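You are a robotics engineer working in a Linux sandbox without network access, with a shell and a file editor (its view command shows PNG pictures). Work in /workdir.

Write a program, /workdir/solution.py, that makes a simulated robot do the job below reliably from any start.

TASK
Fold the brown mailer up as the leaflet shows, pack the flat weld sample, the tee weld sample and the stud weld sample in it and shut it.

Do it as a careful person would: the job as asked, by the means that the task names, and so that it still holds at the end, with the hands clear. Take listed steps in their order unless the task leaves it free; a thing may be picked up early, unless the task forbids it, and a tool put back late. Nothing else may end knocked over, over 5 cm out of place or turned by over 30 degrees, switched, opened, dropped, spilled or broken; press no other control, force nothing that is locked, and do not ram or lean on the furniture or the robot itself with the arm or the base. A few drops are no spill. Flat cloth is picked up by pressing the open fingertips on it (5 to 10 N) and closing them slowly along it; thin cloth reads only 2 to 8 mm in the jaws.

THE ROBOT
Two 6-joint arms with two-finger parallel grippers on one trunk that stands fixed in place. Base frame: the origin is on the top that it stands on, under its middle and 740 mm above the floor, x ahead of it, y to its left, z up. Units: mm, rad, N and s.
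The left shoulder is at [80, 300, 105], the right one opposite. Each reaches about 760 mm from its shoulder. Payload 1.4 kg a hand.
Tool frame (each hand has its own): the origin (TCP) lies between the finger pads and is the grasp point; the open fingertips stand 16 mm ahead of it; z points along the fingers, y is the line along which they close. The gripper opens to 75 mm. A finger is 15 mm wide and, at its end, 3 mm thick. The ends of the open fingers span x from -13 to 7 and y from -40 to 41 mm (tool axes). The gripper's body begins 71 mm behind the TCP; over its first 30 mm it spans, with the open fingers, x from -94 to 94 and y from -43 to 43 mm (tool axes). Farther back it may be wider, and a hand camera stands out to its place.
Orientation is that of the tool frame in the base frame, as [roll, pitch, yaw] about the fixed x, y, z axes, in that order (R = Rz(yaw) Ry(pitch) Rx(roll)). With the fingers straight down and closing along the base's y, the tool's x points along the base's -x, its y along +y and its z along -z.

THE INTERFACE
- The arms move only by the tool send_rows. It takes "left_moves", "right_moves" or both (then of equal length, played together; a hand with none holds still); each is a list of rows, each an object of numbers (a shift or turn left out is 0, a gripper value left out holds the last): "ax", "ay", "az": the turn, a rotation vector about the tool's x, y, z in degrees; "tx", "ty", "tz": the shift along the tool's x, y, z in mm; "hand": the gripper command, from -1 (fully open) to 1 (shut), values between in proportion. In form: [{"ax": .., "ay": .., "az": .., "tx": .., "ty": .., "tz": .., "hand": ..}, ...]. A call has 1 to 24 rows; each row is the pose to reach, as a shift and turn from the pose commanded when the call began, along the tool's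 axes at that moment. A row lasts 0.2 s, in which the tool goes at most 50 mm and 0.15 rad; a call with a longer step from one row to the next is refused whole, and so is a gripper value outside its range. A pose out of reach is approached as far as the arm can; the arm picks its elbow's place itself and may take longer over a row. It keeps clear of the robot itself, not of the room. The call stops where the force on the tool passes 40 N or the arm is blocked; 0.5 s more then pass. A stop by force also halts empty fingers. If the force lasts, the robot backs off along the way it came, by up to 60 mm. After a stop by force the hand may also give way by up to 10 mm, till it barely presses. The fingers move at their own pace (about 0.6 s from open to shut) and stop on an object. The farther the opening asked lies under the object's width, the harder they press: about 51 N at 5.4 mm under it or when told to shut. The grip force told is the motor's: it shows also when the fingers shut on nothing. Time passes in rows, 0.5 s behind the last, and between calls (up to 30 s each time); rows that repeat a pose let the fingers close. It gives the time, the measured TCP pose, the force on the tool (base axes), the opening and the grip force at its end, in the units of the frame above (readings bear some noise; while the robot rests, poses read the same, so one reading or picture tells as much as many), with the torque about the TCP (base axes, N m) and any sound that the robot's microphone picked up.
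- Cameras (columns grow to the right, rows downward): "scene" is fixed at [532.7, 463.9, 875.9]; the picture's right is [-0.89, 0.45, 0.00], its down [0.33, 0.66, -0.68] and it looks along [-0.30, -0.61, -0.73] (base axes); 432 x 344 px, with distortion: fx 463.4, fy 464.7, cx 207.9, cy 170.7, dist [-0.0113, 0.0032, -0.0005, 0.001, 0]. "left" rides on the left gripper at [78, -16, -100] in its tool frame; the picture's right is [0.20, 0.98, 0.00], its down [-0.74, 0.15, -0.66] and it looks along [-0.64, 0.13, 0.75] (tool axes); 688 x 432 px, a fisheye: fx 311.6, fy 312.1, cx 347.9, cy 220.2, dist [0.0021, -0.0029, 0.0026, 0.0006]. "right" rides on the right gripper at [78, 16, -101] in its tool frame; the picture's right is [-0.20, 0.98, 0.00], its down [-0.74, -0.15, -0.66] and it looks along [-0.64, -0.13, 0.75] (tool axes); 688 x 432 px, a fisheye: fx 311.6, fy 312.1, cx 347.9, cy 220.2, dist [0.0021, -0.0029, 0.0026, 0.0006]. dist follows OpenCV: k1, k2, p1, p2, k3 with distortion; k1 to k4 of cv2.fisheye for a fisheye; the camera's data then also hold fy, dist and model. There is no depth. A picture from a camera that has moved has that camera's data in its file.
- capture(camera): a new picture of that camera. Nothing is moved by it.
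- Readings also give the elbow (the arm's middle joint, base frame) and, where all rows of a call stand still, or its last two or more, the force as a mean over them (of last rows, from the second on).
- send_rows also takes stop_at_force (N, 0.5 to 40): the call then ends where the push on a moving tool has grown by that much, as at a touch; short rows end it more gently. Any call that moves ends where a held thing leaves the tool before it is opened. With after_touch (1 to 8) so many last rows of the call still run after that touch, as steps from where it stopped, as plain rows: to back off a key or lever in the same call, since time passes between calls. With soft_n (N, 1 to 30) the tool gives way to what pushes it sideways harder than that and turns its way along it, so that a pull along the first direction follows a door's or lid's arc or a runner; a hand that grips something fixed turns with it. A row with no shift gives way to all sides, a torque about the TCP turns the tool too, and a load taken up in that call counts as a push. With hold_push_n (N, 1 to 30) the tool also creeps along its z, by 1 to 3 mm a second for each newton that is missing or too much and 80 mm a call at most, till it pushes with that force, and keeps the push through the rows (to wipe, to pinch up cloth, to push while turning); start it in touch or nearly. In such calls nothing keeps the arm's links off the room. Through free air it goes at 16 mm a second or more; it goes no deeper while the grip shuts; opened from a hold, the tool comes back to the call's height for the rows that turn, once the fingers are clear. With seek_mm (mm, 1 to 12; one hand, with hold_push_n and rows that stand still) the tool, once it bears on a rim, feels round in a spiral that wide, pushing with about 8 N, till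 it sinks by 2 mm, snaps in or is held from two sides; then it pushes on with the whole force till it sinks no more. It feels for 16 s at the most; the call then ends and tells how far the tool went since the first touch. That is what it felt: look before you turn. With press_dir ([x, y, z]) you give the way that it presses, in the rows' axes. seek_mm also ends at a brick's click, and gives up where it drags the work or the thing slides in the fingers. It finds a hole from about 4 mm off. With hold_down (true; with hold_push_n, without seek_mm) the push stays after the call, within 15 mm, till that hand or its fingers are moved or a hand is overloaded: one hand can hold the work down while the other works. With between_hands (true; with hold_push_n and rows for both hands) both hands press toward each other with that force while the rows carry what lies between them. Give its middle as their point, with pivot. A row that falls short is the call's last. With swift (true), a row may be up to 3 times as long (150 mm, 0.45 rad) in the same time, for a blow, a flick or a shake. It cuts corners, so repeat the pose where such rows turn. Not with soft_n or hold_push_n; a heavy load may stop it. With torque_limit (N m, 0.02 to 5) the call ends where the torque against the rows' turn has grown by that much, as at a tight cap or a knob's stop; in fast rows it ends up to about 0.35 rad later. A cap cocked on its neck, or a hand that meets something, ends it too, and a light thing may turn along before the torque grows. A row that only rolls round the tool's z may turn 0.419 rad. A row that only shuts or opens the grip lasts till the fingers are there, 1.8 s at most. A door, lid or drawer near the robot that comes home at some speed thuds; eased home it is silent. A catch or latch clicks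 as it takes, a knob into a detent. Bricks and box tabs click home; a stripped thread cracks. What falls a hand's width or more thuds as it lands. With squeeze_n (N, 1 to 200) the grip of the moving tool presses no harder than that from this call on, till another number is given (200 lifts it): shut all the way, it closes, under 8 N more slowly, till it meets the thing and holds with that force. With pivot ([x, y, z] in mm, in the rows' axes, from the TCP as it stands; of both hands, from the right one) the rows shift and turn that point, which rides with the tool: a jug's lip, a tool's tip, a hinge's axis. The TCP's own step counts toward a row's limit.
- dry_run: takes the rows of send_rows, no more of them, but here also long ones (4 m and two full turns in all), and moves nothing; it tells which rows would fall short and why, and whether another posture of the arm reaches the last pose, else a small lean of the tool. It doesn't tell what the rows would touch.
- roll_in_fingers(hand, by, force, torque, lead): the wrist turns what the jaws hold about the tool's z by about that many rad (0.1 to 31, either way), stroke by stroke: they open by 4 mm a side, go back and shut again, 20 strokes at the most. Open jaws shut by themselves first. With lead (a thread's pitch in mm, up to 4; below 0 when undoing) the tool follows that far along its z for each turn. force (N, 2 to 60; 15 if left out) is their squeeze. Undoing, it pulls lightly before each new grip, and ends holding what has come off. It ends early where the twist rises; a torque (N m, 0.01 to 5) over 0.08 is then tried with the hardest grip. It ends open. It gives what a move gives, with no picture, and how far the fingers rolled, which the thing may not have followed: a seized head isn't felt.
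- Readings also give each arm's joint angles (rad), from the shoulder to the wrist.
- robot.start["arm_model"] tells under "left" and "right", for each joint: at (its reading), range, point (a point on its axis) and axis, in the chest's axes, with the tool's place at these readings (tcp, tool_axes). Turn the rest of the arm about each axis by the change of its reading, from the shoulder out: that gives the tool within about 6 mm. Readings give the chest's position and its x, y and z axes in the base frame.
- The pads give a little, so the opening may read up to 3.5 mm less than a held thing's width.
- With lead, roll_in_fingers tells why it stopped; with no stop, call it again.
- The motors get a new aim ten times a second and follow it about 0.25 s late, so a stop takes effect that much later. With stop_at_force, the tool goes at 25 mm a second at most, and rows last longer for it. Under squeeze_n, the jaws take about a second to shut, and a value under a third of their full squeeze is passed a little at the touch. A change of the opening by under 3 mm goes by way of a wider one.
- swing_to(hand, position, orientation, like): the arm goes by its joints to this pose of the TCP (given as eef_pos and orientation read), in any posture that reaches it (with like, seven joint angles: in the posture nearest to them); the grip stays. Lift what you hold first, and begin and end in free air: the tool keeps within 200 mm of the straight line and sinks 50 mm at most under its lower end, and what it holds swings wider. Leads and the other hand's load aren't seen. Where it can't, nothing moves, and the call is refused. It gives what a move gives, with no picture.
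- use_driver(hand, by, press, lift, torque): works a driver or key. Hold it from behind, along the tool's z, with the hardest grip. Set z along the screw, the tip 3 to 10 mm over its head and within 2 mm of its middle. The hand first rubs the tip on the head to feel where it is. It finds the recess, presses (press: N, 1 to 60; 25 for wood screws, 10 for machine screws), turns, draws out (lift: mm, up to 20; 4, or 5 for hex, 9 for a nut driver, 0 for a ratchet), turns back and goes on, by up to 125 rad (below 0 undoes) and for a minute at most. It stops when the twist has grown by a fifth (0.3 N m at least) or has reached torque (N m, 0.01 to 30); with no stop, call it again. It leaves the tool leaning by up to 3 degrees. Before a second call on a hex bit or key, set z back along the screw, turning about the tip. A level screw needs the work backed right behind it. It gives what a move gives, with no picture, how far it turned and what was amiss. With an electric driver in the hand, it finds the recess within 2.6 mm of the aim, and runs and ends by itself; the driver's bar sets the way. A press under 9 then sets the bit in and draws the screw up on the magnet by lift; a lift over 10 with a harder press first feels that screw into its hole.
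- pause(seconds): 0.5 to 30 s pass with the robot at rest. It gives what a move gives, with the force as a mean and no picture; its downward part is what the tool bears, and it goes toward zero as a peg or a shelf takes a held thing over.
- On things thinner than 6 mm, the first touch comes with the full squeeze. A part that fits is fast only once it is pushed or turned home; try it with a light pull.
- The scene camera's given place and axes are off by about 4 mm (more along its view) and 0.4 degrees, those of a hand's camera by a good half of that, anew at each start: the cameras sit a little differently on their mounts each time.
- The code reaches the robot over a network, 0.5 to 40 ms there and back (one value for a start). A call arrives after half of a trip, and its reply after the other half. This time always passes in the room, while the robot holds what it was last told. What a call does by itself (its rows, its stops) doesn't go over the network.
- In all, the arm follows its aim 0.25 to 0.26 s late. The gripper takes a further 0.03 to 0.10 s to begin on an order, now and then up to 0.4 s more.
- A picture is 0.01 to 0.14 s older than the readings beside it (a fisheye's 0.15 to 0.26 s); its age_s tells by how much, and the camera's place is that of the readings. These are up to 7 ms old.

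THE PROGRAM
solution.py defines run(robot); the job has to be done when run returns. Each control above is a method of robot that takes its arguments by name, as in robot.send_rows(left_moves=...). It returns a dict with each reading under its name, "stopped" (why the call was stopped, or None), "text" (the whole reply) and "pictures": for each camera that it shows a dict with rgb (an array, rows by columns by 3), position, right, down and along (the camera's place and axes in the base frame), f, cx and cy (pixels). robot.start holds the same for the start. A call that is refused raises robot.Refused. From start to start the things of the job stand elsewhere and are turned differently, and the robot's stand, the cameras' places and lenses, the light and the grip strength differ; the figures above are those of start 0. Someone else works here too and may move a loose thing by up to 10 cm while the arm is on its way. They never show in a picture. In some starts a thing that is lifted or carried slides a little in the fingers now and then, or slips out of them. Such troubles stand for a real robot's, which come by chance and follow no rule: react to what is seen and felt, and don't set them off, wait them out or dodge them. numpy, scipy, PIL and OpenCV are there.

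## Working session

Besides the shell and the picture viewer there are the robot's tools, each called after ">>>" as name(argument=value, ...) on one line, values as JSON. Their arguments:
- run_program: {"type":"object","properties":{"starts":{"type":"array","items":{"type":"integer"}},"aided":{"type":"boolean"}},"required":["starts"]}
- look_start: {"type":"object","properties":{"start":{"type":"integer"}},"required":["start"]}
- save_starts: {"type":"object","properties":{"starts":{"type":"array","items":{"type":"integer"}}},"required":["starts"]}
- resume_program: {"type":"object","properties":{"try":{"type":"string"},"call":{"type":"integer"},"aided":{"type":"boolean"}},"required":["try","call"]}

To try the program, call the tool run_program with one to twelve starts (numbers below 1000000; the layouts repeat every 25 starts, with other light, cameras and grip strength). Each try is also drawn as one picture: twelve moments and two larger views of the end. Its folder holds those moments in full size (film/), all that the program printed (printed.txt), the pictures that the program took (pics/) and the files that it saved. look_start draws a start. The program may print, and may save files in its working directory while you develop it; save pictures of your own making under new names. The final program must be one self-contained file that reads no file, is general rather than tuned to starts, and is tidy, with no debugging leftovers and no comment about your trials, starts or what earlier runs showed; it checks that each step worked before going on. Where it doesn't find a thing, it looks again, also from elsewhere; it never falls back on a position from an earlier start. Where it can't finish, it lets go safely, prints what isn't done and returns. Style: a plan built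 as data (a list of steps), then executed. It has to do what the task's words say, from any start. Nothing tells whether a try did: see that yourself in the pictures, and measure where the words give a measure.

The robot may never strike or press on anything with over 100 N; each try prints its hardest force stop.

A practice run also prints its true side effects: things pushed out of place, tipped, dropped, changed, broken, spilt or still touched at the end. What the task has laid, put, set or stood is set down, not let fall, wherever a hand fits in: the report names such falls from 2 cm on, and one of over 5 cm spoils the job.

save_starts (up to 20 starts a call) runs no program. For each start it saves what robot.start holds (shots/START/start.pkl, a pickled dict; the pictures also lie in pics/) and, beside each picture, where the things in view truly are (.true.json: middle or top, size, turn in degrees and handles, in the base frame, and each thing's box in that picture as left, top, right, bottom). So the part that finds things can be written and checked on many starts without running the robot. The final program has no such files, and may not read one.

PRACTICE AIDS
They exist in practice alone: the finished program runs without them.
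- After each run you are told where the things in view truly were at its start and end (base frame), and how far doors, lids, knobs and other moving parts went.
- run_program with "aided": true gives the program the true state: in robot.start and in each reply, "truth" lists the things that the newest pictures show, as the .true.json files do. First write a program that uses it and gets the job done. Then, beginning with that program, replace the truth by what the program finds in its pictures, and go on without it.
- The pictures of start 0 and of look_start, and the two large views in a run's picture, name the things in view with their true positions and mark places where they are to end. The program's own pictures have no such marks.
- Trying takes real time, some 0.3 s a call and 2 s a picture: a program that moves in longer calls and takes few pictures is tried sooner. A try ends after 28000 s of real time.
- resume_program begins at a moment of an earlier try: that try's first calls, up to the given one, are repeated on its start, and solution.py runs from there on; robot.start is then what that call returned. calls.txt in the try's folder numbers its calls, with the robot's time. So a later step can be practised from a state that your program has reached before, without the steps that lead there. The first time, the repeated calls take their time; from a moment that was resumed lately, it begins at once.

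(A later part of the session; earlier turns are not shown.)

```bash
cd /workdir; sed -n 200,482p src/f_eyes.py
```

```text
        wrench = np.c_[np.cross(points, pull), pull]
        moves = -wrench @ twists.T
        moves[:, PART["place"]] = np.c_[pull[:, :2], wrench @ twist(mailer.frame[:3, 3], UP)]
        creases = [mailer.crease(hinge) for hinge in HINGES]
        moves[:, PART["angles"]] = wrench @ np.array([twist(c[:3, 3], -c[:3, 1]) for c in creases]).T * HANGS_ON[OWNER]
        noise = np.hypot(0.7, scale * np.select([cut, scored], [0.4, 0.7], 1.2))
        return SimpleNamespace(**{key: value[shown] for key, value in dict(
            points=points, out=out, at=at, normals=normals, widths=widths, scored=scored, cut=cut, moves=moves,
            noise=noise, owner=OWNER).items()})

    @staticmethod
    def matches(view, edges, windows):
        """For each edge point the four strongest edges across it: their offsets in pixels and strengths."""
        offsets = np.arange(-windows.max() - 1, windows.max() + 1.1, 0.5)
        normals = edges.normals[:, None]
        line = edges.at[:, None] + normals * offsets[:, None]
        half = normals * np.maximum(edges.widths, 2)[:, None, None] / 2

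        tangents = normals[..., ::-1] * (1, -1)

        def slope(pixels, blur):
            return sum(view.slope(pixels + k * tangents, normals, blur) for k in (-2, 0, 2)) / 3

        def band(fall, rise):
            return np.sqrt(np.maximum(-fall, 0) * np.maximum(rise, 0))

        step = np.abs(slope(line, 0.9)) / 0.1
        score = band(slope(line - half, 2.5), slope(line + half, 2.5))
        flutes = np.sort([band(*(view.slope(line + side * 0.8 * half + k * tangents, normals, 0.9) for side in (-1, 1)))
                          for k in (-4, -2, 0, 2, 4)], axis=0)[-2] / np.where(edges.widths < 3, 0.07, 0.14)[:, None]
        thick = np.maximum(flutes, np.minimum(step, np.where(edges.widths < 3, 1.2, 0.5)[:, None]))
        strength = np.where(edges.scored[:, None], np.minimum(score / 0.022, 1 + score),
                            np.where(edges.widths[:, None] > 1, thick, step)) * view.sample(view.usable, line)
        peaks = (strength >= maximum_filter1d(strength, 7)) & (strength > 0.45) & (np.abs(offsets) < windows[:, None])
        best = np.argsort(-strength * peaks, axis=1)[:, :4]
        return offsets[best], np.take_along_axis(np.minimum(strength, 1.3) / 1.3 * peaks, best, 1)

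    def roughly(self, view, name, prior, share):
        """Draws many guesses at the unknowns and closes in on those that put most edges on edges."""
        edges = self.edges(view, name)
        values, vectors = np.linalg.eigh(self.doubt)
        root = vectors * np.sqrt(values.clip(1e-9))
        _, sizes, ways = np.linalg.svd(edges.moves @ root, full_matrices=False)
        ways = ways[:max(1, (sizes > 5).sum())].T
        effect = np.float32(edges.moves @ root @ ways)
        lead = ways.T @ np.linalg.solve(root, self.state - prior)
        offsets, strengths = map(np.float32, self.matches(
            view, edges, (3 * share * np.linalg.norm(effect, axis=1) + 4).clip(0, 70)))
        guesses = self.random.normal(0, 1.2 * share, (2500, ways.shape[1]))
        for _ in range(7):
            moved = np.float32(guesses) @ effect.T
            blur = np.maximum(0.3 * moved.std(0), 1.5)
            fit = np.max([s / (1 + ((moved - o) / blur) ** 2) for o, s in zip(offsets.T, strengths.T)], 0)
            order = np.argsort(((guesses + lead) ** 2).sum(1) - fit.sum(1))[:40]
            best = guesses[order]
            guesses = best[self.random.integers(0, 40, 900) * self.random.integers(1, 41, 900) // 40]
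            guesses = guesses + self.random.normal(0, 0.6 / np.sqrt(40), (900, 40)) @ (best - best.mean(0))
        self.state += root @ ways @ best[:10].mean(0)

    def swing(self, view, name, hinge, prior):
        """Tries a crease at all its likely angles and keeps the one that puts most edges on edges."""
        index, spread = PART["angles"][HINGES.index(hinge)], self.spread(hinge)
        loose = [k for k, h in enumerate(HINGES) if self.spread(h) > 4 and h not in lineage(hinge)]
        counted = HANGS_ON[:, HINGES.index(hinge)] & ~HANGS_ON[:, loose].any(1)
        best = []
        for angle in prior[index] + np.arange(-3.5 * spread, 3.5 * spread, 2.5):
            self.state[index] = angle
            edges = self.edges(view, name, counted)
            support = -((angle - prior[index]) / spread) ** 2 / 2
            if len(edges.at):
                offsets, strengths = self.matches(view, edges, 3 * edges.noise + 1)
                support += np.sum((strengths / (1 + (offsets / (2 * edges.noise[:, None])) ** 2)).max(1) - 0.3)
            best.append((support, angle))
        self.state[index] = max(best)[1]

    def finely(self, view, name, prior, window):
        """One robust least-squares step. Gives the edges, which of them were found, and the new doubt."""
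        edges = self.edges(view, name)
        offsets, strengths = self.matches(view, edges, window * edges.noise + 1)
        nearest = (strengths / (1 + (offsets / window) ** 2)).argmax(1)[:, None]
        offsets, strengths = (np.take_along_axis(a, nearest, 1)[:, 0] for a in (offsets, strengths))
        known, step = np.linalg.inv(self.doubt), np.zeros(len(prior))
        for slack in (window / 2, window / 3, 1):
            misses = (offsets - edges.moves @ step) / edges.noise
            weights = strengths / (1 + (misses / slack) ** 2) ** 2
            share = np.bincount(edges.owner, np.abs(misses) + 9 * (strengths == 0) < 2 * slack)[edges.owner]
            weights *= (share > 0.45 * np.bincount(edges.owner)[edges.owner] + 2) / (2 * edges.noise) ** 2
            doubt = np.linalg.inv(known + edges.moves.T * weights @ edges.moves)
            step = doubt @ (edges.moves.T @ (weights * offsets) + known @ (prior - self.state))
        self.state += step
        return edges, (strengths > 0) & (np.abs(misses) < 1.5), (doubt + doubt.T) / 2

    def fit(self, view, name, prior, share=1.0):
        """Fits the mailer to a picture. Gives False, and is back at the prior, where it doesn't match."""
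        loose = [hinge for hinge in HINGES if self.spread(hinge) > 4]
        stages = [(self.roughly, prior, share), (self.roughly, prior, 0.35 * share)]
        stages += [(self.swing, hinge, prior) for hinge in loose]
        for stage, *values in stages + [(self.finely, prior, window) for window in (5, 3, 2.5)]:
            if len(self.edges(view, name).at) < 30:
                self.state = prior
                return False
            result = stage(view, name, *values)
        edges, found, doubt = result
        self.support = found.sum() - 1.5 * (~found).sum()
        if np.average(found, weights=1 + 2 * edges.cut) < 0.66:
            self.state = prior
            return False
        self.doubt = doubt
        return True

    def search(self, view, name, mm, degrees):
        """Looks for the mailer far from where it was, in a plan view of the picture."""
        camera, mailer, cell = self.camera(view, name)[0], self.mailer, 3
        points = outline(mailer)
        along = np.einsum("nij,nj->ni", mailer.panels[OWNER, :3, :2], MARKS[:, :3:-1] * (-1, 1))
        use = ((ACROSS < 0) | IS_CREASE & (points[:, 2] > 20)) & (np.abs(along[:, 2]) < 0.3)
        use &= ~covered(mailer.panels, camera[:3, 3], points)
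        arms, along, layers = (points - mailer.frame[:3, 3])[use], along[use], np.round(points[use, 2] / 12)
        n, margin = mm // cell, 310 // cell
        steps = np.arange(-n - margin, n + margin + 1) * cell
        ground = np.stack(np.meshgrid(steps + mailer.place[0], steps + mailer.place[1], indexing="ij"), -1)
        maps = {}
        for layer in np.unique(layers):
            plane = np.dstack([ground, np.full(ground.shape[:2], 12 * layer + 2)])
            at = view.pixels(apply(inverse(camera), plane))
            level = cv2.GaussianBlur(view.sample(view.level, at), (0, 0), 0.9)
            usable = cv2.erode(view.sample(view.usable, at), np.ones((5, 5), np.uint8))
            dx, dy = np.gradient(level)
            for k in range(12):
                across, lengthwise = (np.abs(dx * cosd(15 * k + a) + dy * sind(15 * k + a)) for a in (90, 0))
                edge = np.float32(np.minimum((across - lengthwise) / 0.04, 1).clip(0) * usable)
                edge = cv2.dilate(edge, np.ones((3, 3), np.uint8))
                maps[layer, k] = edge - cv2.blur(edge, (15, 15))
        best = []
        for yaw in np.arange(-degrees, degrees + 1, 3):
            cells = np.round(apply(turn(UP, yaw), arms)[:, :2] / cell).astype(int) + margin
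            bins = np.round((np.degrees(np.arctan2(along[:, 1], along[:, 0])) + yaw) / 15).astype(int) % 12
            score = sum(maps[layer, k][i:i + 2 * n + 1, j:j + 2 * n + 1]
                        for (i, j), layer, k in list(zip(cells, layers, bins))[::2])
            i, j = np.unravel_index(score.argmax(), score.shape)
            best.append((score.max(), (i - n) * cell, (j - n) * cell, yaw))
        return mailer.place + max(best)[1:]

    def locate(self, view, name, mm, degrees):
        """Fits the mailer after a wide search. A small shift is put down to the camera, a large one has to fit well."""
        state, doubt = self.state.copy(), self.doubt.copy()
        place = self.search(view, name, mm, degrees)
        self.state[PART["place"]] = place
        moves = self.edges(view, name).moves
        seen = moves @ (self.state - state)
        step = np.linalg.solve(np.linalg.inv(doubt) + moves.T @ moves / 900, moves.T @ seen / 900)
        strain = step @ np.linalg.solve(doubt, step) + np.sum((seen - moves @ step) ** 2) / 900
        near = strain < (50 if self.unaimed(name) else 16)
        if near:
            self.state, prior = state + step, state
        else:
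            self.forget(PART["place"], place, [30, 30, 8])
            prior = self.state.copy()
        if self.fit(view, name, prior, 0.5 if self.unaimed(name) else 0.25) and (near or self.support > 30):
            return True
        self.state, self.doubt = state, doubt
        return False

    def unaimed(self, name):
        return name in HANDS and np.trace(self.doubt[np.ix_(*[PART[name + " joints"]] * 2)]) > 18

    def see_fingers(self, view, hand):
        """Learns from the open fingertips' pixels how the camera sits on its hand."""
        arm = self.rig.arms[hand]
        for sign in (-1, 1):
            tip = apply(inverse(view.given) @ arm.tcp, (6.5, sign * (arm.width / 2 + 1.5), 15.5))
            mount = self.state[PART[hand]]
            at = [view.pixels(apply(inverse(nudge(mount + step)), tip)) for step in np.vstack([np.zeros(6), np.eye(6)])]
            seen = view.fingertip(at[0])
            if seen is not None:
                moves = np.zeros((2, len(self.state)))
                moves[:, PART[hand]] = (at[1:] - at[0]).T
                self.measure(seen - at[0], moves, 0.7)

    def age(self, name):
        """Lets the passing errors fade as the arm moves, and the folded creases creep."""
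        self.forget(PART["shake"], 0, UNKNOWNS["shake"])
        bent = PART["angles"][np.abs(self.state[PART["angles"]]) > 3]
        self.doubt[bent, bent] += 1
        if name in HANDS:
            joints, play = self.rig.arms[name].joints, PART[name + " play"]
            kept = np.exp(-np.linalg.norm(joints - self.posture[name]) / 0.8)
            self.posture[name] = joints
            self.state[play] *= kept
            self.doubt[play, :] *= kept
            self.doubt[:, play] *= kept
            self.doubt[play, play] += (1 - kept ** 2) * np.square(UNKNOWNS[name + " play"])

    def tell_arms(self):
        self.rig.mailer = self.mailer
        for hand, arm in self.rig.arms.items():
            before = arm.tip()
            arm.offsets = np.radians(self.state[PART[hand + " joints"]] + self.state[PART[hand + " play"]])
            arm.footing = nudge(self.state[PART[hand + " footing"]])
            arm.goal = arm.tip() @ inverse(before) @ arm.goal

    def take(self, name):
        """A new picture. The table's colour in it is held near what that camera showed while the mailer lay flat."""
        self.rig.wait(0.5)
        self.age(name)
        view = View(self.rig.robot.capture(camera=name)["pictures"][name], self.rig.spheres())
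        if name not in self.warm or self.mailer.angles["front"] < 5:
            self.warm[name] = max(view.warm, self.warm.get(name, 0))
        view.warm = np.clip(view.warm, self.warm[name] - 0.03, self.warm[name])
        return view

    def look(self, name):
        """Takes a picture and fits the mailer to it. Gives whether that worked."""
        view = self.take(name)
        prior, fits = (self.state, self.doubt), []
        for case in self.cases if self.cases and name in HANDS else [{}]:
            self.state, self.doubt = map(np.copy, prior)
            for crease, values in case.items():
                self.expect(crease, *values)
            if not self.unaimed(name) and self.fit(view, name, self.state.copy()) or self.locate(view, name, 120, 30):
                fits.append((self.support, self.state, self.doubt))
        self.state, self.doubt = max(fits, key=lambda fit: fit[0])[1:] if fits else prior
        if fits and name in HANDS:
            self.cases = []
        self.tell_arms()
        self.last = view, self.camera(view, name)[0]
        return bool(fits)

    def glance(self, name):
        """Takes a picture for the samples alone."""
        view = self.take(name)
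        self.tell_arms()
        self.last = view, self.camera(view, name)[0]

    def plan(self, middle, half, cell, inside=False):
        return Plan(*self.last, self.mailer, middle, half, cell, inside)

    def samples_in(self, plan):
        """The samples that a plan of the last picture shows, as {name: (fit, place)}."""
        found = {}
        for x, y, _ in plan.blobs(5):
            rough = self.plan((x, y), 110, 2)
            fit, place, name = max((*rough.match(name, [(x, y, yaw) for yaw in range(0, PERIOD[name], 15)]), name)
                                   for name in self.sightings)
            if fit > 0.45:
                fit, place = self.plan(place, 84, 1).match(name, [np.add(place, (0, 0, a)) for a in range(-10, 11, 2)])
                found[name] = max((fit, place), found.get(name, (0,)))
        return found

    def note_table(self):
        """Notes the samples and the free table in the last picture."""
        plan = self.plan(*TABLE, 5)
        self.table += plan.seen * np.where(plan.odd < 0.3, 1, -1)
        self.noted += 1
        for name, sighting in self.samples_in(plan).items():
            self.sightings[name].append(sighting)

    def sample(self, name):
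        """Where one clear sighting, or several that agree, put a sample; else None."""
        seen = self.sightings.get(name, [])
        weight, _, place = max([(sum(f - 0.45 for f, p in seen if distance(p, place) < 30), fit, place)
                                for fit, place in seen], default=(0, 0, None))
        return place if weight > 0.3 else None

    def sample_inside(self, name):
        """Where in the mailer's frame the last picture shows a sample on its floor; else None."""
        x, y, yaw = self.mailer.place
        plan = self.plan((x, y), 170, 2, True)
        for known in set(self.packed) - {name}:
            plan.blank_out(known, self.on_table(self.packed[known]))
        fit, place = plan.match(name, [(x, y, yaw + a) for a in range(0, PERIOD[name], 10)])
        return (*apply(inverse(self.mailer.frame), (*place[:2], 0))[:2], place[2] - yaw) if fit > 0.45 else None

    def on_table(self, place):
        """A place in the mailer's frame, as one on the table."""
        return np.r_[apply(self.mailer.frame, (*place[:2], 0))[:2], place[2] + self.mailer.place[2]]

    def free(self, points):
        """How far points are from all that isn't bare table. The longer the search, the wider a patch passes as glare."""
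        i, j = np.moveaxis(np.round((points[..., :2] - TABLE[0] + TABLE[1]) / 5).astype(int), -1, 0)
        glare = np.ones((np.clip(self.noted - 3, 5, 17) | 1,) * 2, np.uint8)
        bare = cv2.morphologyEx(np.uint8(self.table > 0), cv2.MORPH_CLOSE, glare)
        return 5 * cv2.distanceTransform(bare, cv2.DIST_L2, 3)[i, j]
```

```bash
cd /workdir; sed -n 1,330p src/g_job.py
```

```text
# ---------------------------------------------------------------- folding

# Places (x, y, turn) at which both arms reach the mailer for each part of the work.
FOR_FLAPS, FOR_FIRST_SIDE, FOR_SECOND_SIDE = (270, 0, 90), (268, -20, 232), (268, -30, 303)
FOR_PACKING, FOR_TUCK, FOR_LID = (268, 0, 270), (264, -170, 270), (240, 0, 290)
# The (angle, spread) of a side's outer wall, top and inner wall after they have been let go.
UNPRESSED, SPRUNG, LOOSE = ((52, 8), (4, 3), (30, 4.1)), ((52, 4.1), (48, 3), (66, 8)), ((88, 2), (62, 3), (72, 6))
ROLLED, SEATED = ((90, 1), (80, 2), (100, 2)), ((90, 1), (91, 2), (88, 2))
# The lid after it has been let go: sprung open, shut, or ajar with the tuck flap inside.
LID_CASES = [{"lid": lid, "tuck": tuck, "back": back} for lid, tuck, back in (
    ((40, 9), (74, 5.5), (86, 3)), ((89, 2), (88, 2), (90, 1)), ((70, 3), (98, 2), (90, 1)))]
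# (how far the arm is swung outward, how far the hand is turned outward)
LOOKOUTS = (0, 90), (0, -90), (45, 70), (80, 0), (-45, -70), (60, -45), (0, 0), (-45, 45), (-80, 0)
# name: (creases, length, how far inside the crease the card is pinned, where along it that may be, the hand's lean)
FLAPS = {"front": (["front"], 61, 11, (25, -25, 50, -50), 0)}
for side, sign in (("+", 1), ("-", -1)):
    FLAPS |= {"back ear" + side: (["back ear" + side], 48, 12, (-5 * sign, -sign), 0),
              "inner" + side: (["top" + side, "inner" + side], 59.3, 2, [32 * sign], -16 * sign)}


def astride(crease, at, tilt, width, inside):
    """The inner fingertip on the parent panel by a crease, the jaws spanning the flap, tilted over it."""
    return crease @ shift(-inside, at, CARD / 2) @ fold(tilt) @ pose((width / 2, 0, 0), -UP, ALONG)


def clasp(crease, at, angle, radius):
    """The jaws about a flap, pointing at its crease."""
    return crease @ shift(0, at, 0) @ fold(angle) @ pose((radius, 0, 0), (-1, 0, 0), ALONG)


def path(here, goal):
    """Frames on the way from one place on the table to another."""
    way = np.r_[np.subtract(goal, here)[:2], wrap(goal[2] - here[2])]
    return [planar(*(here + way * part)) for part in np.linspace(0, 1, 7)]


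def lookout(arm, bearing, roll):
    """A pose high over the table, with the arm swung and the hand turned by these angles."""
    ahead = apply(turn(UP, bearing), AHEAD)
    return pose(arm.foot + 260 * ahead + 160 * UP, 0.2 * ahead - UP, -apply(turn(UP, roll), ahead))


def on_ridge(mailer, side, outer, top, inner, tilt):
    """The closed fingertips flat on the crease above a side's inner wall, the hand tilted outward."""
    sign = int(side + "1")
    wall = mailer.but({"outer" + side: outer, "top" + side: top, "inner" + side: inner}).flap("inner" + side)
    out, _, up = (mailer.crease("outer" + side) @ fold(-tilt) @ turn((1, 0, 0), 5 * sign))[:3, :3].T
    return pose(apply(wall, (6.5, -8 * sign, -CARD / 2)) + 5.5 * out, -up, -out)


def on_side(side):
    """The closed fingertips on top of a rolled side, in the mailer's frame."""
    out = int(side + "1") * AHEAD
    return pose(82 * out + (0, -8, 63), 0.03 * out - UP, -out)


def over_side(mailer, side, outer, bend, depth=34):
    """The jaws over a side whose two walls are bent against each other, leaning clear of the lid; and their opening."""
    wall = mailer.but({"outer" + side: outer, "top" + side: bend / 2, "inner" + side: bend / 2}).flap("inner" + side)
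    tilt = 90 - max(bend, 90) / 2
    out, _, up = (mailer.crease("outer" + side) @ fold(-tilt))[:3, :3].T
    finger, width = apply(wall, (depth, (depth / 2 - 23) * int(side + "1"), -CARD / 2)), 9 + 2 * depth * sind(tilt)
    return pose(finger + out * width / 2, -up, -mailer.frame[:3, 1]) @ turn(ALONG, -33), width


def curl(crease, angle, radius, lean, facing, behind):
    """One fingertip pushes a flap round, the other is some way behind its parent panel; and the jaws' opening."""
    x, _, z = apply(fold(angle), (radius, 0, -CARD / 2))
    pad = z - np.clip((90 - angle) / 10, 0, 3)
    width = max(pad, 10) + CARD + behind
    point = (x + 5.5 * abs(sind(lean)), 0, pad - width / 2)
    return crease @ pose(point, (-cosd(lean), sind(lean), 0), facing * np.sign(lean) * ALONG), width


def on_lid(mailer, sign, back, lid, slant, radius, width, behind=0):
    """The rear fingertip on the lid's back, which it meets at a slant, the hand leaning aside; and the jaws' opening."""
    frame = mailer.but({"back": back, "lid": lid}).flap("lid") @ shift(radius, 0, -CARD / 2) @ fold(-slant)
    return frame @ pose((2.7, -20 * sign, width / 2 - behind), (-cosd(30), sign * sind(30), 0), sign * ALONG), width


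def over_lid(mailer, sign, back, lid, slant, tuck=121):
    """The jaws astride the lid's front crease, the front fingertip holding the tuck flap at an angle."""
    reach, behind = 33 - slant / 9, np.interp(tuck, (95, 112), (15, 0))
    up, _, front = apply(fold(slant + tuck), (reach, 0, -CARD / 2)) - apply(fold(slant), (0, 0, -CARD / 2))
    drop = -up / cosd(slant)
    return on_lid(mailer, sign, back, lid, slant, LID - drop, front + drop * sind(slant) + behind, behind)


class Job:
    def __init__(self, robot):
        self.rig = Rig(robot)
        self.eyes = Eyes(self.rig)
        self.eyes.state[PART["place"]] = 300, 0, 0
        self.lookouts = [(hand, bearing * out, roll * out) for bearing, roll in LOOKOUTS
                         for hand, out in zip(HANDS, (1, -1))]
        self.picked_at, self.last_seen, self.barred = None, {}, set()

    @property
    def mailer(self):
        return self.eyes.mailer

    def see(self, hand):
        """Looks at the mailer from where a hand stands, else from farther back and with the fixed camera."""
        rig, eyes, here = self.rig, self.eyes, self.rig.arms[hand].goal
        if eyes.look(hand):
            return
        rig.move(hand, [here @ shift(z=-45)], push=rig.push[hand], rest=1)
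        eyes.disturb(8, 4)
        eyes.loosen([name for name, angle in self.mailer.angles.items() if angle > 10 or name == "lid"], 4.1)
        if not (eyes.look(hand) or eyes.look("scene") and eyes.look(hand)):
            raise Trouble("the mailer isn't where it was")

    def approach(self, hand, where, width=None, blind=False, **options):
        """Goes to a pose near the mailer and looks, until the pose that follows from the look is at hand."""
        rig = self.rig
        for _ in range(3):
            rig.travel(hand, where(), width, **options)
            (self.eyes.look if blind else self.see)(hand)
            mm, degrees = apart(rig.arms[hand].goal, where())
            if mm < 25 and degrees < 12:
                return
        rig.travel(hand, where(), width, **options)

    def visit(self, hand, tip):
        """Takes a hand with shut jaws to a pose high over the table."""
        self.rig.make_way(hand, [tip])
        self.rig.travel(hand, tip, 6, over=150)
        return hand

    def look_around(self):
        """Takes the hands to one place after another from which they see the table. Yields the hand each time."""
        for _ in list(self.lookouts):
            hand, bearing, roll = self.lookouts.pop(0)
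            self.lookouts.append((hand, bearing, roll))
            tip = lookout(self.rig.arms[hand], bearing, roll)
            if self.rig.room(hand, [tip], ()) > 8:
                yield self.visit(hand, tip)

    def look_near(self, place):
        """Takes the hands to where they see most of the table around a place. Yields the hand each time."""
        rig, start, options = self.rig, self.rig.robot.start, []
        points = apply(planar(*place), [(r * cosd(a), r * sind(a), 10) for r in (40, 110) for a in range(0, 360, 20)])
        for hand, arm in rig.arms.items():
            view = View(start["pictures"][hand])
            mount = inverse(Arm(start, hand).tcp @ FINGERTIP) @ view.given
            for tip in (lookout(arm, bearing, roll) for bearing in range(-100, 101, 20) for roll in (0, 90, -90)):
                if distance(tip[:2, 3], place) < 330 and rig.room(hand, [tip], ()) > 8:
                    camera, blockers = tip @ mount, np.vstack([POLE, arm.spheres(arm.readings_for(tip)[0], 6)])
                    pixels = view.pixels(apply(inverse(camera), points))
                    shown = (np.abs(pixels - view.middle) < (260, 190)).all(1) & ~shadowed(blockers, camera[:3, 3], points)
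                    options.append((shown / np.linalg.norm(points - camera[:3, 3], axis=1) ** 2, hand, tip))
        wanted = np.ones(len(points))
        for _ in options[:4]:
            shown, hand, tip = options.pop(np.argmax([option[0] @ wanted for option in options]))
            wanted[shown > 0] /= 5
            yield self.visit(hand, tip)

    def find_mailer(self):
        eyes = self.eyes
        for hand in HANDS:
            eyes.see_fingers(View(self.rig.robot.start["pictures"][hand]), hand)
        cameras = chain(["scene"], (camera for hand in self.look_around() for camera in ("scene", hand)))
        if not any(eyes.locate(eyes.take(camera), camera, 480, 180) for camera in cameras):
            raise Trouble("the mailer isn't to be seen")
        eyes.tell_arms()

    def circle(self, hand):
        """Looks at the mailer from one side after another. Yields each time whether it was recognised."""
        rig, foot = self.rig, self.rig.arms[hand].foot
        for roll, tilt, back in ((0, 8, 70), (80, 12, 60), (0, 35, 200), (-80, 12, 60)):
            aim = apply(self.mailer.frame, (0, 40, 0))
            ahead = unit(aim - foot)
            facing = apply(turn(UP, roll), ahead)
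            away = aim - back * facing - foot
            reaches = sorted(range(220, 500, 40), key=lambda reach: abs(reach - np.linalg.norm(away)))
            tips = (pose(foot + unit(away) * reach + 130 * UP, ahead * sind(lean) - UP * cosd(lean), -facing)
                    for reach in reaches for lean in (tilt, tilt + 12))
            tip = next((tip for tip in tips if rig.room(hand, [tip], (), 75) > 12), None)
            if tip is not None:
                rig.make_way(hand, [tip])
                rig.travel(hand, tip, 75, over=120)
                yield self.eyes.look(hand)

    def survey(self, hand):
        """Looks at the mailer from several sides, which shows how far the arm's readings are off."""
        for seen in self.circle(hand):
            if seen:
                self.eyes.note_table()
        if self.eyes.unaimed(hand):
            raise Trouble("the %s hand's camera doesn't show the mailer" % hand)

    def let_go(self, hand):
        """Ends a hand's push and its grip, and draws it back and up."""
        rig, arm = self.rig, self.rig.arms[hand]
        if len(arm.load):
            rig.travel(hand, shift(z=12) @ self.picked_at, over=48)
            rig.move(hand, [self.picked_at], mm=4, rest=2)
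            arm.load = POLE[:0]
        if arm.gripping:
            rig.move(hand, [arm.goal])
            rig.grip(hand, arm.width + 24)
            rig.move(hand, [arm.goal @ shift(z=-55)])
        rig.rise(hand, OVER)
        self.eyes.disturb(2, 1)

    def recover(self, creases):
        """Lets go and looks at the mailer anew, taking little for granted about these creases."""
        for hand in sorted(HANDS, key=lambda hand: self.rig.push[hand].any()):
            self.let_go(hand)
        self.eyes.disturb(8, 4)
        self.eyes.loosen(creases, 18)
        self.eyes.look("scene")
        for hand in HANDS:
            any(self.circle(hand))

    def stand_clear(self):
        """Takes both hands away from the work."""
        for hand in sorted(HANDS, key=lambda hand: self.rig.push[hand].any()):
            self.let_go(hand)
        for hand, arm in self.rig.arms.items():
            self.rig.travel(hand, arm.aside(10), 75, over=150)

    def drag(self, goal, slack=12):
        """Takes the mailer to a place by its front wall, unless it is there. Gives whether it did."""
        for attempt in range(4):
            here = self.mailer.place
            way = np.r_[np.subtract(goal, here)[:2], wrap(goal[2] - here[2])]
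            if max(np.hypot(*way[:2]), 3 * abs(way[2])) < (max(slack, 24) if attempt else slack):
                return attempt > 0
            hand = self.take_by_front(here + way / 2 if abs(way[2]) > 115 else goal)
            self.rig.grip(hand, 50)
            self.rig.rise(hand, 90)
            self.see(hand)
        raise Trouble("the mailer doesn't follow the hand")

    def take_by_front(self, goal, hands=HANDS, spots=(25, -25, 48, -48)):
        """Grips the front wall and takes the mailer to a place. Gives the hand, which holds on."""
        rig, places = self.rig, path(self.mailer.place, goal)
        holds = {at: clasp(CREASE["front"], at, 90, 38) for at in spots}
        hand, at, flip = rig.choose({at: [place @ hold for place in places] for at, hold in holds.items()}, hands)
        rig.make_way(hand, [place @ holds[at] @ flip for place in places], self.swept(places))
        self.approach(hand, lambda: shift(z=50) @ self.mailer.frame @ holds[at] @ flip, 60)
        places = path(self.mailer.place, goal)
        radius = self.grab(hand, self.mailer.crease("front") @ shift(y=at), flip, self.mailer.angles["front"], 61)
        if not 1 < rig.arms[hand].width < 4.5:
            raise Trouble("the %s hand has missed the front wall" % hand)
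        hold = clasp(CREASE["front"], at, 90, radius) @ flip
        before = rig.arms[hand].tip()
        rig.move(hand, [shift(z=2) @ place @ hold for place in places[1:]] + [places[-1] @ hold], mm=22, degrees=5,
                 rest=1)
        self.eyes.carried(rig.arms[hand].tip() @ inverse(before))
        self.eyes.tell_arms()
        return hand

    def hold_front(self, hand, goal):
        """Takes the mailer to a place by its front wall and holds it down there."""
        self.take_by_front(goal, [hand], [48 * self.rig.arms[hand].side])
        self.rig.move(hand, [self.rig.arms[hand].tip()], push=-14 * UP, rest=1)

    def raise_flap(self, name, wanted, place=None, hands=HANDS):
        """Prises a flat flap up with one hand and creases it, so that it stands by itself."""
        rig, (names, length, inside, spots, lean) = self.rig, FLAPS[name]
        ends, hand = (151, 143, 132, 120) if wanted > 32 else (90,), None

        def bent():
            return sum(self.mailer.angles[n] for n in names)

        for attempt in range(8):
            if bent() > wanted:
                return
            if place and self.drag(place, 22) or not hand:
                crease = self.mailer.crease(name)
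                ways = {(at, end): [tip @ turn(ALONG, lean) for tip in (
                    astride(crease, at, -3, 75, inside), astride(crease, at, 46, 55, inside),
                    clasp(crease, at, 90, length - 20), clasp(crease, at, end, length - 20))]
                    for end in ends if end > wanted + 55 for at in spots}
                hand, (at, end), flip = rig.choose(ways, hands, names)
                rig.make_way(hand, [tip @ flip for tip in ways[at, end]])
                flip = turn(ALONG, lean) @ flip
                self.approach(hand, lambda: shift(z=70) @ astride(self.mailer.crease(name), at, 0, 75, 10) @ flip, 75)
            crease = self.mailer.but(dict.fromkeys(names, 0)).crease(name) @ shift(y=at)
            if bent() < 32:
                guess = self.prise(hand, crease, flip, bent(), length, inside)
                self.eyes.loosen(names[:-1], 3)
            else:
                guess = self.overfold(hand, crease, flip, bent(), length, end)
            self.eyes.expect(name, guess, 8 if guess < 60 else 14)
            if name == "front" and guess > 70:
                for ear in ("front ear+", "front ear-"):
                    self.eyes.expect(ear, -12, 5)
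            self.eyes.disturb(5, 1.5)
            rig.move(hand, [shift(z=45 + 0.5 * guess) @ astride(crease, 0, 0, 75, 5) @ flip], 75)
            self.see(hand)
        raise Trouble("the %s doesn't stay up" % name)

    def prise(self, hand, crease, flip, angle, length, inside):
        """One finger pins the card by the crease and the other lifts the flap's edge. Gives the likely set."""
        rig, arm, down = self.rig, self.rig.arms[hand], -19 * UP
        reach = length * cosd(angle)
        inside = min(inside, 69.5 - reach)
        opening = min(75, reach + inside + 7)

        def at(tilt, width):
            return astride(crease, 0, tilt, width, inside) @ flip

        rig.move(hand, [shift(z=10 + length * sind(angle)) @ at(-3, opening)], opening, rest=1)
        rig.settle(hand)
        rig.move(hand, [shift(z=3) @ at(-3, opening)], mm=8)
        rig.move(hand, [at(-3, opening)], push=down, mm=4, rest=1)
        shut = reach - 18
        rig.grip(hand, shut, 14 if angle < 12 else 10)
        for tilt in (20, 33, 46) if angle < 12 else (25, 46):
            rig.move(hand, [at(tilt, arm.width)], push=down, degrees=3)
            if arm.width < shut + 4:
                break
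        else:
            rig.wait(6)
        rig.move(hand, [arm.goal], push=0.4 * down)
        widths = np.linspace(arm.width, 75, int((75 - arm.width) / 4) + 2)[1:]
        rig.move(hand, [at(tilt, width) for width in widths], widths, push=0.4 * down, rest=1, squeeze_n=200)
        rig.move(hand, [shift(z=15) @ at(tilt, 75)])
        return 0.6 * (angle + tilt) - 3

    def grab(self, hand, crease, flip, angle, length):
        """Closes the rising jaws on a slanting flap's end, which stands it up. Gives the radius of the grip."""
        rig, arm, angle = self.rig, self.rig.arms[hand], min(angle, 88)

        def at(slant, overlap):
            tip = length * sind(slant) - overlap
```

```bash
cd /workdir; sed -n 330,602p src/g_job.py
```

```text
            tip = length * sind(slant) - overlap
            middle = (tip * cosd(slant) / sind(slant) + length * cosd(slant)) / 2
            return crease @ pose((middle, 0, tip), -UP, ALONG) @ flip

        height = max(4, length * sind(angle) - 22)
        slants = np.linspace(angle, 90, 60)
        spans = 2.5 + (length * sind(slants) - height) * cosd(slants) / sind(slants)
        overlap = length * sind(angle) - height
        rig.move(hand, [shift(z=overlap + 8) @ at(angle, overlap), at(angle, overlap)],
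                 np.clip(spans[0] + 24, 42, 75), rest=1)
        width = rig.grip(hand, max(0, spans[0] - 9), 9)
        slant = slants[np.abs(spans - width).argmin()]
        overlap = min(26, length * sind(slant) - height)
        widths = np.linspace(max(width, 3), 3, int(width / 3.5) + 2)[1:]
        tips = [at(np.degrees(np.arctan2(overlap, width - 3)), overlap) for width in widths]
        rig.move(hand, tips, np.maximum(widths - 5, 0), mm=8, squeeze_n=16)
        for _ in range(3):
            if not 3.4 < rig.grip(hand, 0) < 12:
                break
            rig.move(hand, [shift(z=3) @ arm.goal], rest=1)
            overlap -= 3
        return length - overlap

    def overfold(self, hand, crease, flip, angle, length, end):
        """Folds a flap far over between the jaws and holds it till its crease has set. Gives the likely set."""
        rig = self.rig
        radius = self.grab(hand, crease, flip, angle, length)
        caught = 1.2 < rig.arms[hand].width < 3.9
        if caught:
            arc = [clasp(crease, 0, a, radius) @ flip for a in np.linspace(90, end, 5)]
            rig.move(hand, arc[1:], degrees=5.1)
            rig.wait(14)
            rig.move(hand, arc[-2::-1], degrees=7.7)
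        rig.grip(hand, 50)
        rig.rise(hand, length + 15)
        return 0.58 * end if caught else angle + 5

    def pin(self, hand, side):
        """Holds the mailer down with a hand's closed fingertips on a flat side."""
        rig, out = self.rig, int(side + "1") * AHEAD
        spot = pose(128 * out + (0, 20, CARD + 2), -UP * cosd(28) - out * sind(28), out)
        rig.rise(other(hand), OVER)
        rig.make_way(hand, [self.mailer.frame @ spot])
        self.approach(hand, lambda: shift(z=90) @ self.mailer.frame @ spot, 0)
        rig.move(hand, [shift(z=14) @ self.mailer.frame @ spot], rest=1)
        rig.settle(hand)
        rig.move(hand, [shift(z=3) @ self.mailer.frame @ spot], mm=8)
        rig.move(hand, [self.mailer.frame @ spot], push=-22 * UP, mm=4, rest=1)

    def take_hold(self, hand, hold, width, name, thickness=CARD, **options):
        """Comes in along the fingers and grips a panel, at a pose that is worked out anew after a look."""
        rig = self.rig
        rig.make_way(hand, [hold()])
        self.approach(hand, lambda: hold() @ shift(z=-60), width, **options)
        rig.move(hand, [hold() @ shift(z=-32)], rest=1)
        rig.settle(hand)
        rig.move(hand, [hold()], mm=16, rest=1)
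        if not -2 < rig.grip(hand, 0) - thickness < 3:
            raise Trouble("the %s hand has missed the %s" % (hand, name))

    def ear_hold(self, wall, side, lean, facing, angles):
        """The jaws about an ear, leaning away from its wall."""
        mailer = self.mailer.but(angles)
        ear, up = mailer.flap(wall + " ear" + side), mailer.flap(wall)[:3, 0]
        out = ear[:3, 0]
        point = ear[:3, 3] + (27 * out if wall == "back" else 31 * out + 9 * up)
        return pose(point, -up * cosd(lean) - out * sind(lean), facing * out)

    def fold_ear(self, hand, side):
        """Grips a front ear from above and turns it in far enough to stay square to its wall."""
        rig, name = self.rig, "front ear" + side

        def hold(angle=None):
            return self.ear_hold("front", side, 22, 1, {name: max(0, self.mailer.angles[name]) if angle is None else angle})

        if self.mailer.angles[name] > 76:
            return
        self.drag(FOR_FLAPS, 20)
        self.pin(other(hand), OPPOSITE[side])
        self.take_hold(hand, hold, 50, name)
        rig.move(hand, [hold(angle) for angle in np.linspace(max(0, self.mailer.angles[name]), 153, 10)[1:]], degrees=7.7)
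        rig.wait(14)
        rig.move(hand, [hold(angle) for angle in np.linspace(153, 92, 5)[1:]], degrees=7.7, rest=1)
        rig.grip(hand, 24)
        self.eyes.expect(name, 88, 12)
        self.eyes.loosen(["front"], 2)
        rig.rise(hand, 110)
        self.let_go(other(hand))
        self.see(hand)
        if self.mailer.angles[name] < 76:
            raise Trouble("the %s doesn't stay in" % name)

    def bear_down(self, hand, side, tip, force):
        """Holds the mailer down by a grip at one side, with a twist that keeps the other side on the table."""
        twisted = turn(self.mailer.frame[:3, 1], -3 * int(side + "1"), tip[:3, 3]) @ tip
        self.rig.move(hand, [twisted], push=-force * UP, rest=1)

    def hold_back(self, hand, side):
        """Stands the back wall up by an ear and holds the mailer down with it."""
        rig, name = self.rig, "back ear" + side

        def hold(*angles):
            return self.ear_hold("back", side, 45, 1, dict(zip(("back", name), angles)))

        rig.make_way(hand, [hold(angle, 88) for angle in (0, 45, 90)])
        self.take_hold(hand, hold, 40, name)
        rig.move(hand, [hold(angle, 88) for angle in np.linspace(self.mailer.angles["back"], 88, 8)[1:]], push=-6 * UP,
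                 degrees=5)
        self.bear_down(hand, side, hold(87, 76), 16)
        self.eyes.expect("back", 87, 3)
        self.eyes.expect(name, 77, 3)
        self.eyes.disturb(4, 3)
        self.eyes.tell_arms()

    def side_at(self, side, outer, inner):
        """The inner wall's frame, for the outer wall's angle and the fold between the two."""
        return self.mailer.but({"outer" + side: outer, "top" + side: 0, "inner" + side: inner}).flap("inner" + side)

    def hoist(self, hand, side):
        """Grips a side's raised edge and stands the outer wall against the ears."""
        rig, name, at = self.rig, "inner" + side, -10 * int(side + "1")
        flip = turn(UP, 180 * (side == "+")) @ turn(ALONG, -28)
        names, length = FLAPS[name][:2]
        self.approach(hand, lambda: shift(z=80) @ astride(self.mailer.crease("top" + side), at, 0, 75, 0) @ flip, 75)
        rig.settle(hand)
        angle = sum(self.mailer.angles[n] for n in names)
        crease = self.mailer.but(dict.fromkeys(names, 0)).crease(name) @ shift(y=at)
        grip = clasp(np.eye(4), at, 0, self.grab(hand, crease, flip, angle, length)) @ flip
        if not 1.2 < rig.arms[hand].width < 3.9:
            raise Trouble("the %s hand has missed the side" % hand)
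        rig.move(hand, [self.side_at(side, a, 90 - 1.08 * a) @ grip for a in (15, 30, 50, 65, 78)],
                 push=-2 * crease[:3, 0], mm=12)
        rig.wait(6)
        rig.move(hand, [self.side_at(side, a, 90 - 1.08 * a) @ grip for a in (63, 48)], mm=15)
        self.eyes.expect("outer" + side, 43)
        self.eyes.expect(name, 36, 7)
        self.eyes.disturb(2, 2)
        rig.grip(hand, 50)
        rig.move(hand, [rig.arms[hand].goal @ shift(z=-50)])

    def press_ridge(self, hand, side):
        """Pushes a side upright with the closed fingertips and bears down on it, which folds its narrow top."""
        rig, mailer = self.rig, self.mailer
        out = mailer.crease("outer" + side)[:3, 0]
        outer, bent, inner = (mailer.angles[name + side] for name in ("outer", "top", "inner"))
        raising = [shift(z=4.5 * sind(a)) @ on_ridge(mailer, side, a, bent, min(inner, 52 - bent), 38)
                   for a in np.linspace(outer, 90, 5)]
        rig.travel(hand, shift(*(22 * out)) @ raising[0], 0, over=135)
        rig.settle(hand)
        rig.move(hand, raising, mm=10, rest=1)
        rig.settle(hand)
        for above, top, tilt, down, inward in ((4.5, 2, 30, 2, 2), (0, 2, 28, 6, 2), (0, 7, 24, 12, 5), (0, 25, 20, 17, 7),
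                                               (0, 45, 16, 19, 7), (0, 65, 12, 20, 5), (0, 80, 8, 22, 4), (0, 86, 4, 24, 3)):
            tip = shift(z=above) @ on_ridge(mailer, side, 90, max(top, bent), 90 - tilt - max(top, bent), tilt)
            rig.move(hand, [tip], push=-inward * out - down * UP, degrees=4, rest=1)
        rig.wait(8)
        rig.move(hand, [shift(z=10) @ tip, shift(*(30 * out + 60 * UP)) @ tip])
        self.expect_side(side, ((52, 5), (50, 4.1), (inner + 3, 5)), UNPRESSED)
        self.eyes.loosen(["back ear" + side, "front ear" + side], 3)
        self.eyes.disturb(2, 1)

    def expect_side(self, side, *cases):
        self.eyes.expect_either(*(dict(zip(("outer" + side, "top" + side, "inner" + side), case)) for case in cases))

    def stroke(self, hand, squeeze):
        """Slides the lightly shut jaws down a side, which draws its inner wall down. Gives whether its walls have met."""
        rig, arm = self.rig, self.rig.arms[hand]
        if rig.grip(hand, 0, squeeze) < 11.5:
            rig.move(hand, [shift(z=-6) @ arm.goal], push=-21 * UP, mm=2, rest=2)
        met = 6 < rig.grip(hand, 0) < 14
        rig.wait(4 if met else 0.5)
        rig.move(hand, [arm.tip()])
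        rig.grip(hand, arm.width + 6)
        return met

    def roll_in(self, hand, side):
        """Closes the jaws over a side, which rolls its inner wall in, and lets them slide down till its tab clicks."""
        rig, mailer, arm = self.rig, self.mailer, self.rig.arms[hand]
        out = mailer.crease("outer" + side)[:3, 0]
        outer, bend = mailer.angles["outer" + side], mailer.angles["top" + side] + mailer.angles["inner" + side]

        def close(bends, depths):
            ways = [over_side(mailer, side, 90, *values) for values in np.broadcast(bends, depths)]
            rig.move(hand, *zip(*ways), mm=10, rest=1)

        lifting = [over_side(mailer, side, *angles) for angles in np.linspace((outer, min(bend, 90)), (89, 92), 3)]
        rig.travel(hand, shift(*(12 * out + 15 * UP)) @ lifting[0][0], lifting[0][1], over=135)
        rig.settle(hand)
        rig.move(hand, *zip(*lifting), mm=10, rest=1)
        close((100, 110, 120), (35, 41, 47))
        met, depth = False, 50
        for squeeze in (7, 10, 7, 12, 7, 10):
            if not met:
                close([134], depth)
                rig.settle(hand)
                close((143, 151, 158, 165, 170), np.linspace(depth, 50, 7)[1:-1])
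            close([174], 50)
            met, depth = self.stroke(hand, squeeze), 57
            if "click" in rig.sounds:
                break
        close((172, 150, 130), (50, 45, 34))
        rig.move(hand, [arm.goal @ shift(z=-65)])
        if "click" in rig.sounds:
            self.expect_side(side, ROLLED)
        else:
            rig.travel(hand, shift(z=45) @ mailer.frame @ on_side(side), 60, over=110)
            self.expect_side(side, SPRUNG, LOOSE, ROLLED if met else UNPRESSED)
        for wall in ("back", "front"):
            self.eyes.expect(wall + " ear" + side, 90, 2)
        self.eyes.disturb(3, 2)

    def hold_side(self, hand, side, goal):
        """Takes the mailer to a place by a rolled side and holds it down there."""
        rig, arm = self.rig, self.rig.arms[hand]
        self.take_hold(hand, lambda: over_side(self.mailer, side, 90, 180, 42)[0], 34, "side", 3 * CARD, over=110)
        places = path(self.mailer.place, goal)
        hold = inverse(places[0]) @ arm.goal
        rig.make_way(hand, [place @ hold for place in places], self.swept(places))
        before = arm.tip()
        rig.move(hand, [shift(z=1.5) @ place @ hold for place in places], mm=22, degrees=5, rest=1)
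        self.eyes.carried(arm.tip() @ inverse(before), 3, 1.5)
        self.eyes.tell_arms()
        self.bear_down(hand, side, places[-1] @ hold, 14)

    def seat(self, hand, side):
        """Bears down on a rolled side with the closed fingertips, so that its tab goes into the slot."""
        rig, spot = self.rig, self.mailer.frame @ on_side(side)
        rig.make_way(hand, [spot])
        rig.travel(hand, shift(z=20) @ spot, 0, over=110)
        rig.settle(hand)
        rig.move(hand, [shift(z=4) @ spot], mm=8)
        for force in (10, 18, 26):
            rig.move(hand, [spot], push=-force * UP, mm=2, rest=2)
        rig.rise(hand, 108, 60)
        self.expect_side(side, *[SEATED] if "click" in rig.sounds else [SPRUNG, LOOSE, SEATED])

    def rolled(self, side):
        return self.mailer.angles["outer" + side] > 84 and self.mailer.angles["inner" + side] > 85

    def fold_side(self, hand, side):
        """Stands a side up against the ears, rolls its inner wall in and presses it down till its tab clicks."""
        rig, holder = self.rig, other(hand)
        rig.sounds.clear()
        if self.rolled(OPPOSITE[side]):
            self.hold_side(holder, OPPOSITE[side], FOR_SECOND_SIDE)
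        elif not self.rolled(side):
            self.drag(FOR_FIRST_SIDE)
            self.hold_back(holder, OPPOSITE[side])
        stage = None
        for _ in range(10):
            flat, seating = self.mailer.angles["outer" + side] < 30, self.rolled(side)
            pressed = stage == self.press_ridge and self.mailer.angles["top" + side] > 30
            stage = self.seat if seating else self.hoist if flat else self.roll_in if pressed else self.press_ridge
            try:
                stage(hand, side)
                self.see(hand)
            except Trouble as trouble:
                print("Working at a side: %s." % trouble)
                self.let_go(hand)
            if seating and self.rolled(side):
                break
        else:
            raise Trouble("the side doesn't stay rolled in")
        if "click" not in rig.sounds:
            print("The %s hand heard no click from its side's tab." % hand)
        self.let_go(holder)
        self.eyes.expect("back", 83, 3)
        self.see(hand)

    def swept(self, places):
        """The points that the mailer's tall parts pass, as spheres."""
        tall = apply(inverse(self.mailer.frame), [point for point in outline(self.mailer) if point[2] > 40])[::4]
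        return np.vstack([np.c_[apply(place, tall), np.zeros(len(tall))] for place in places])
```

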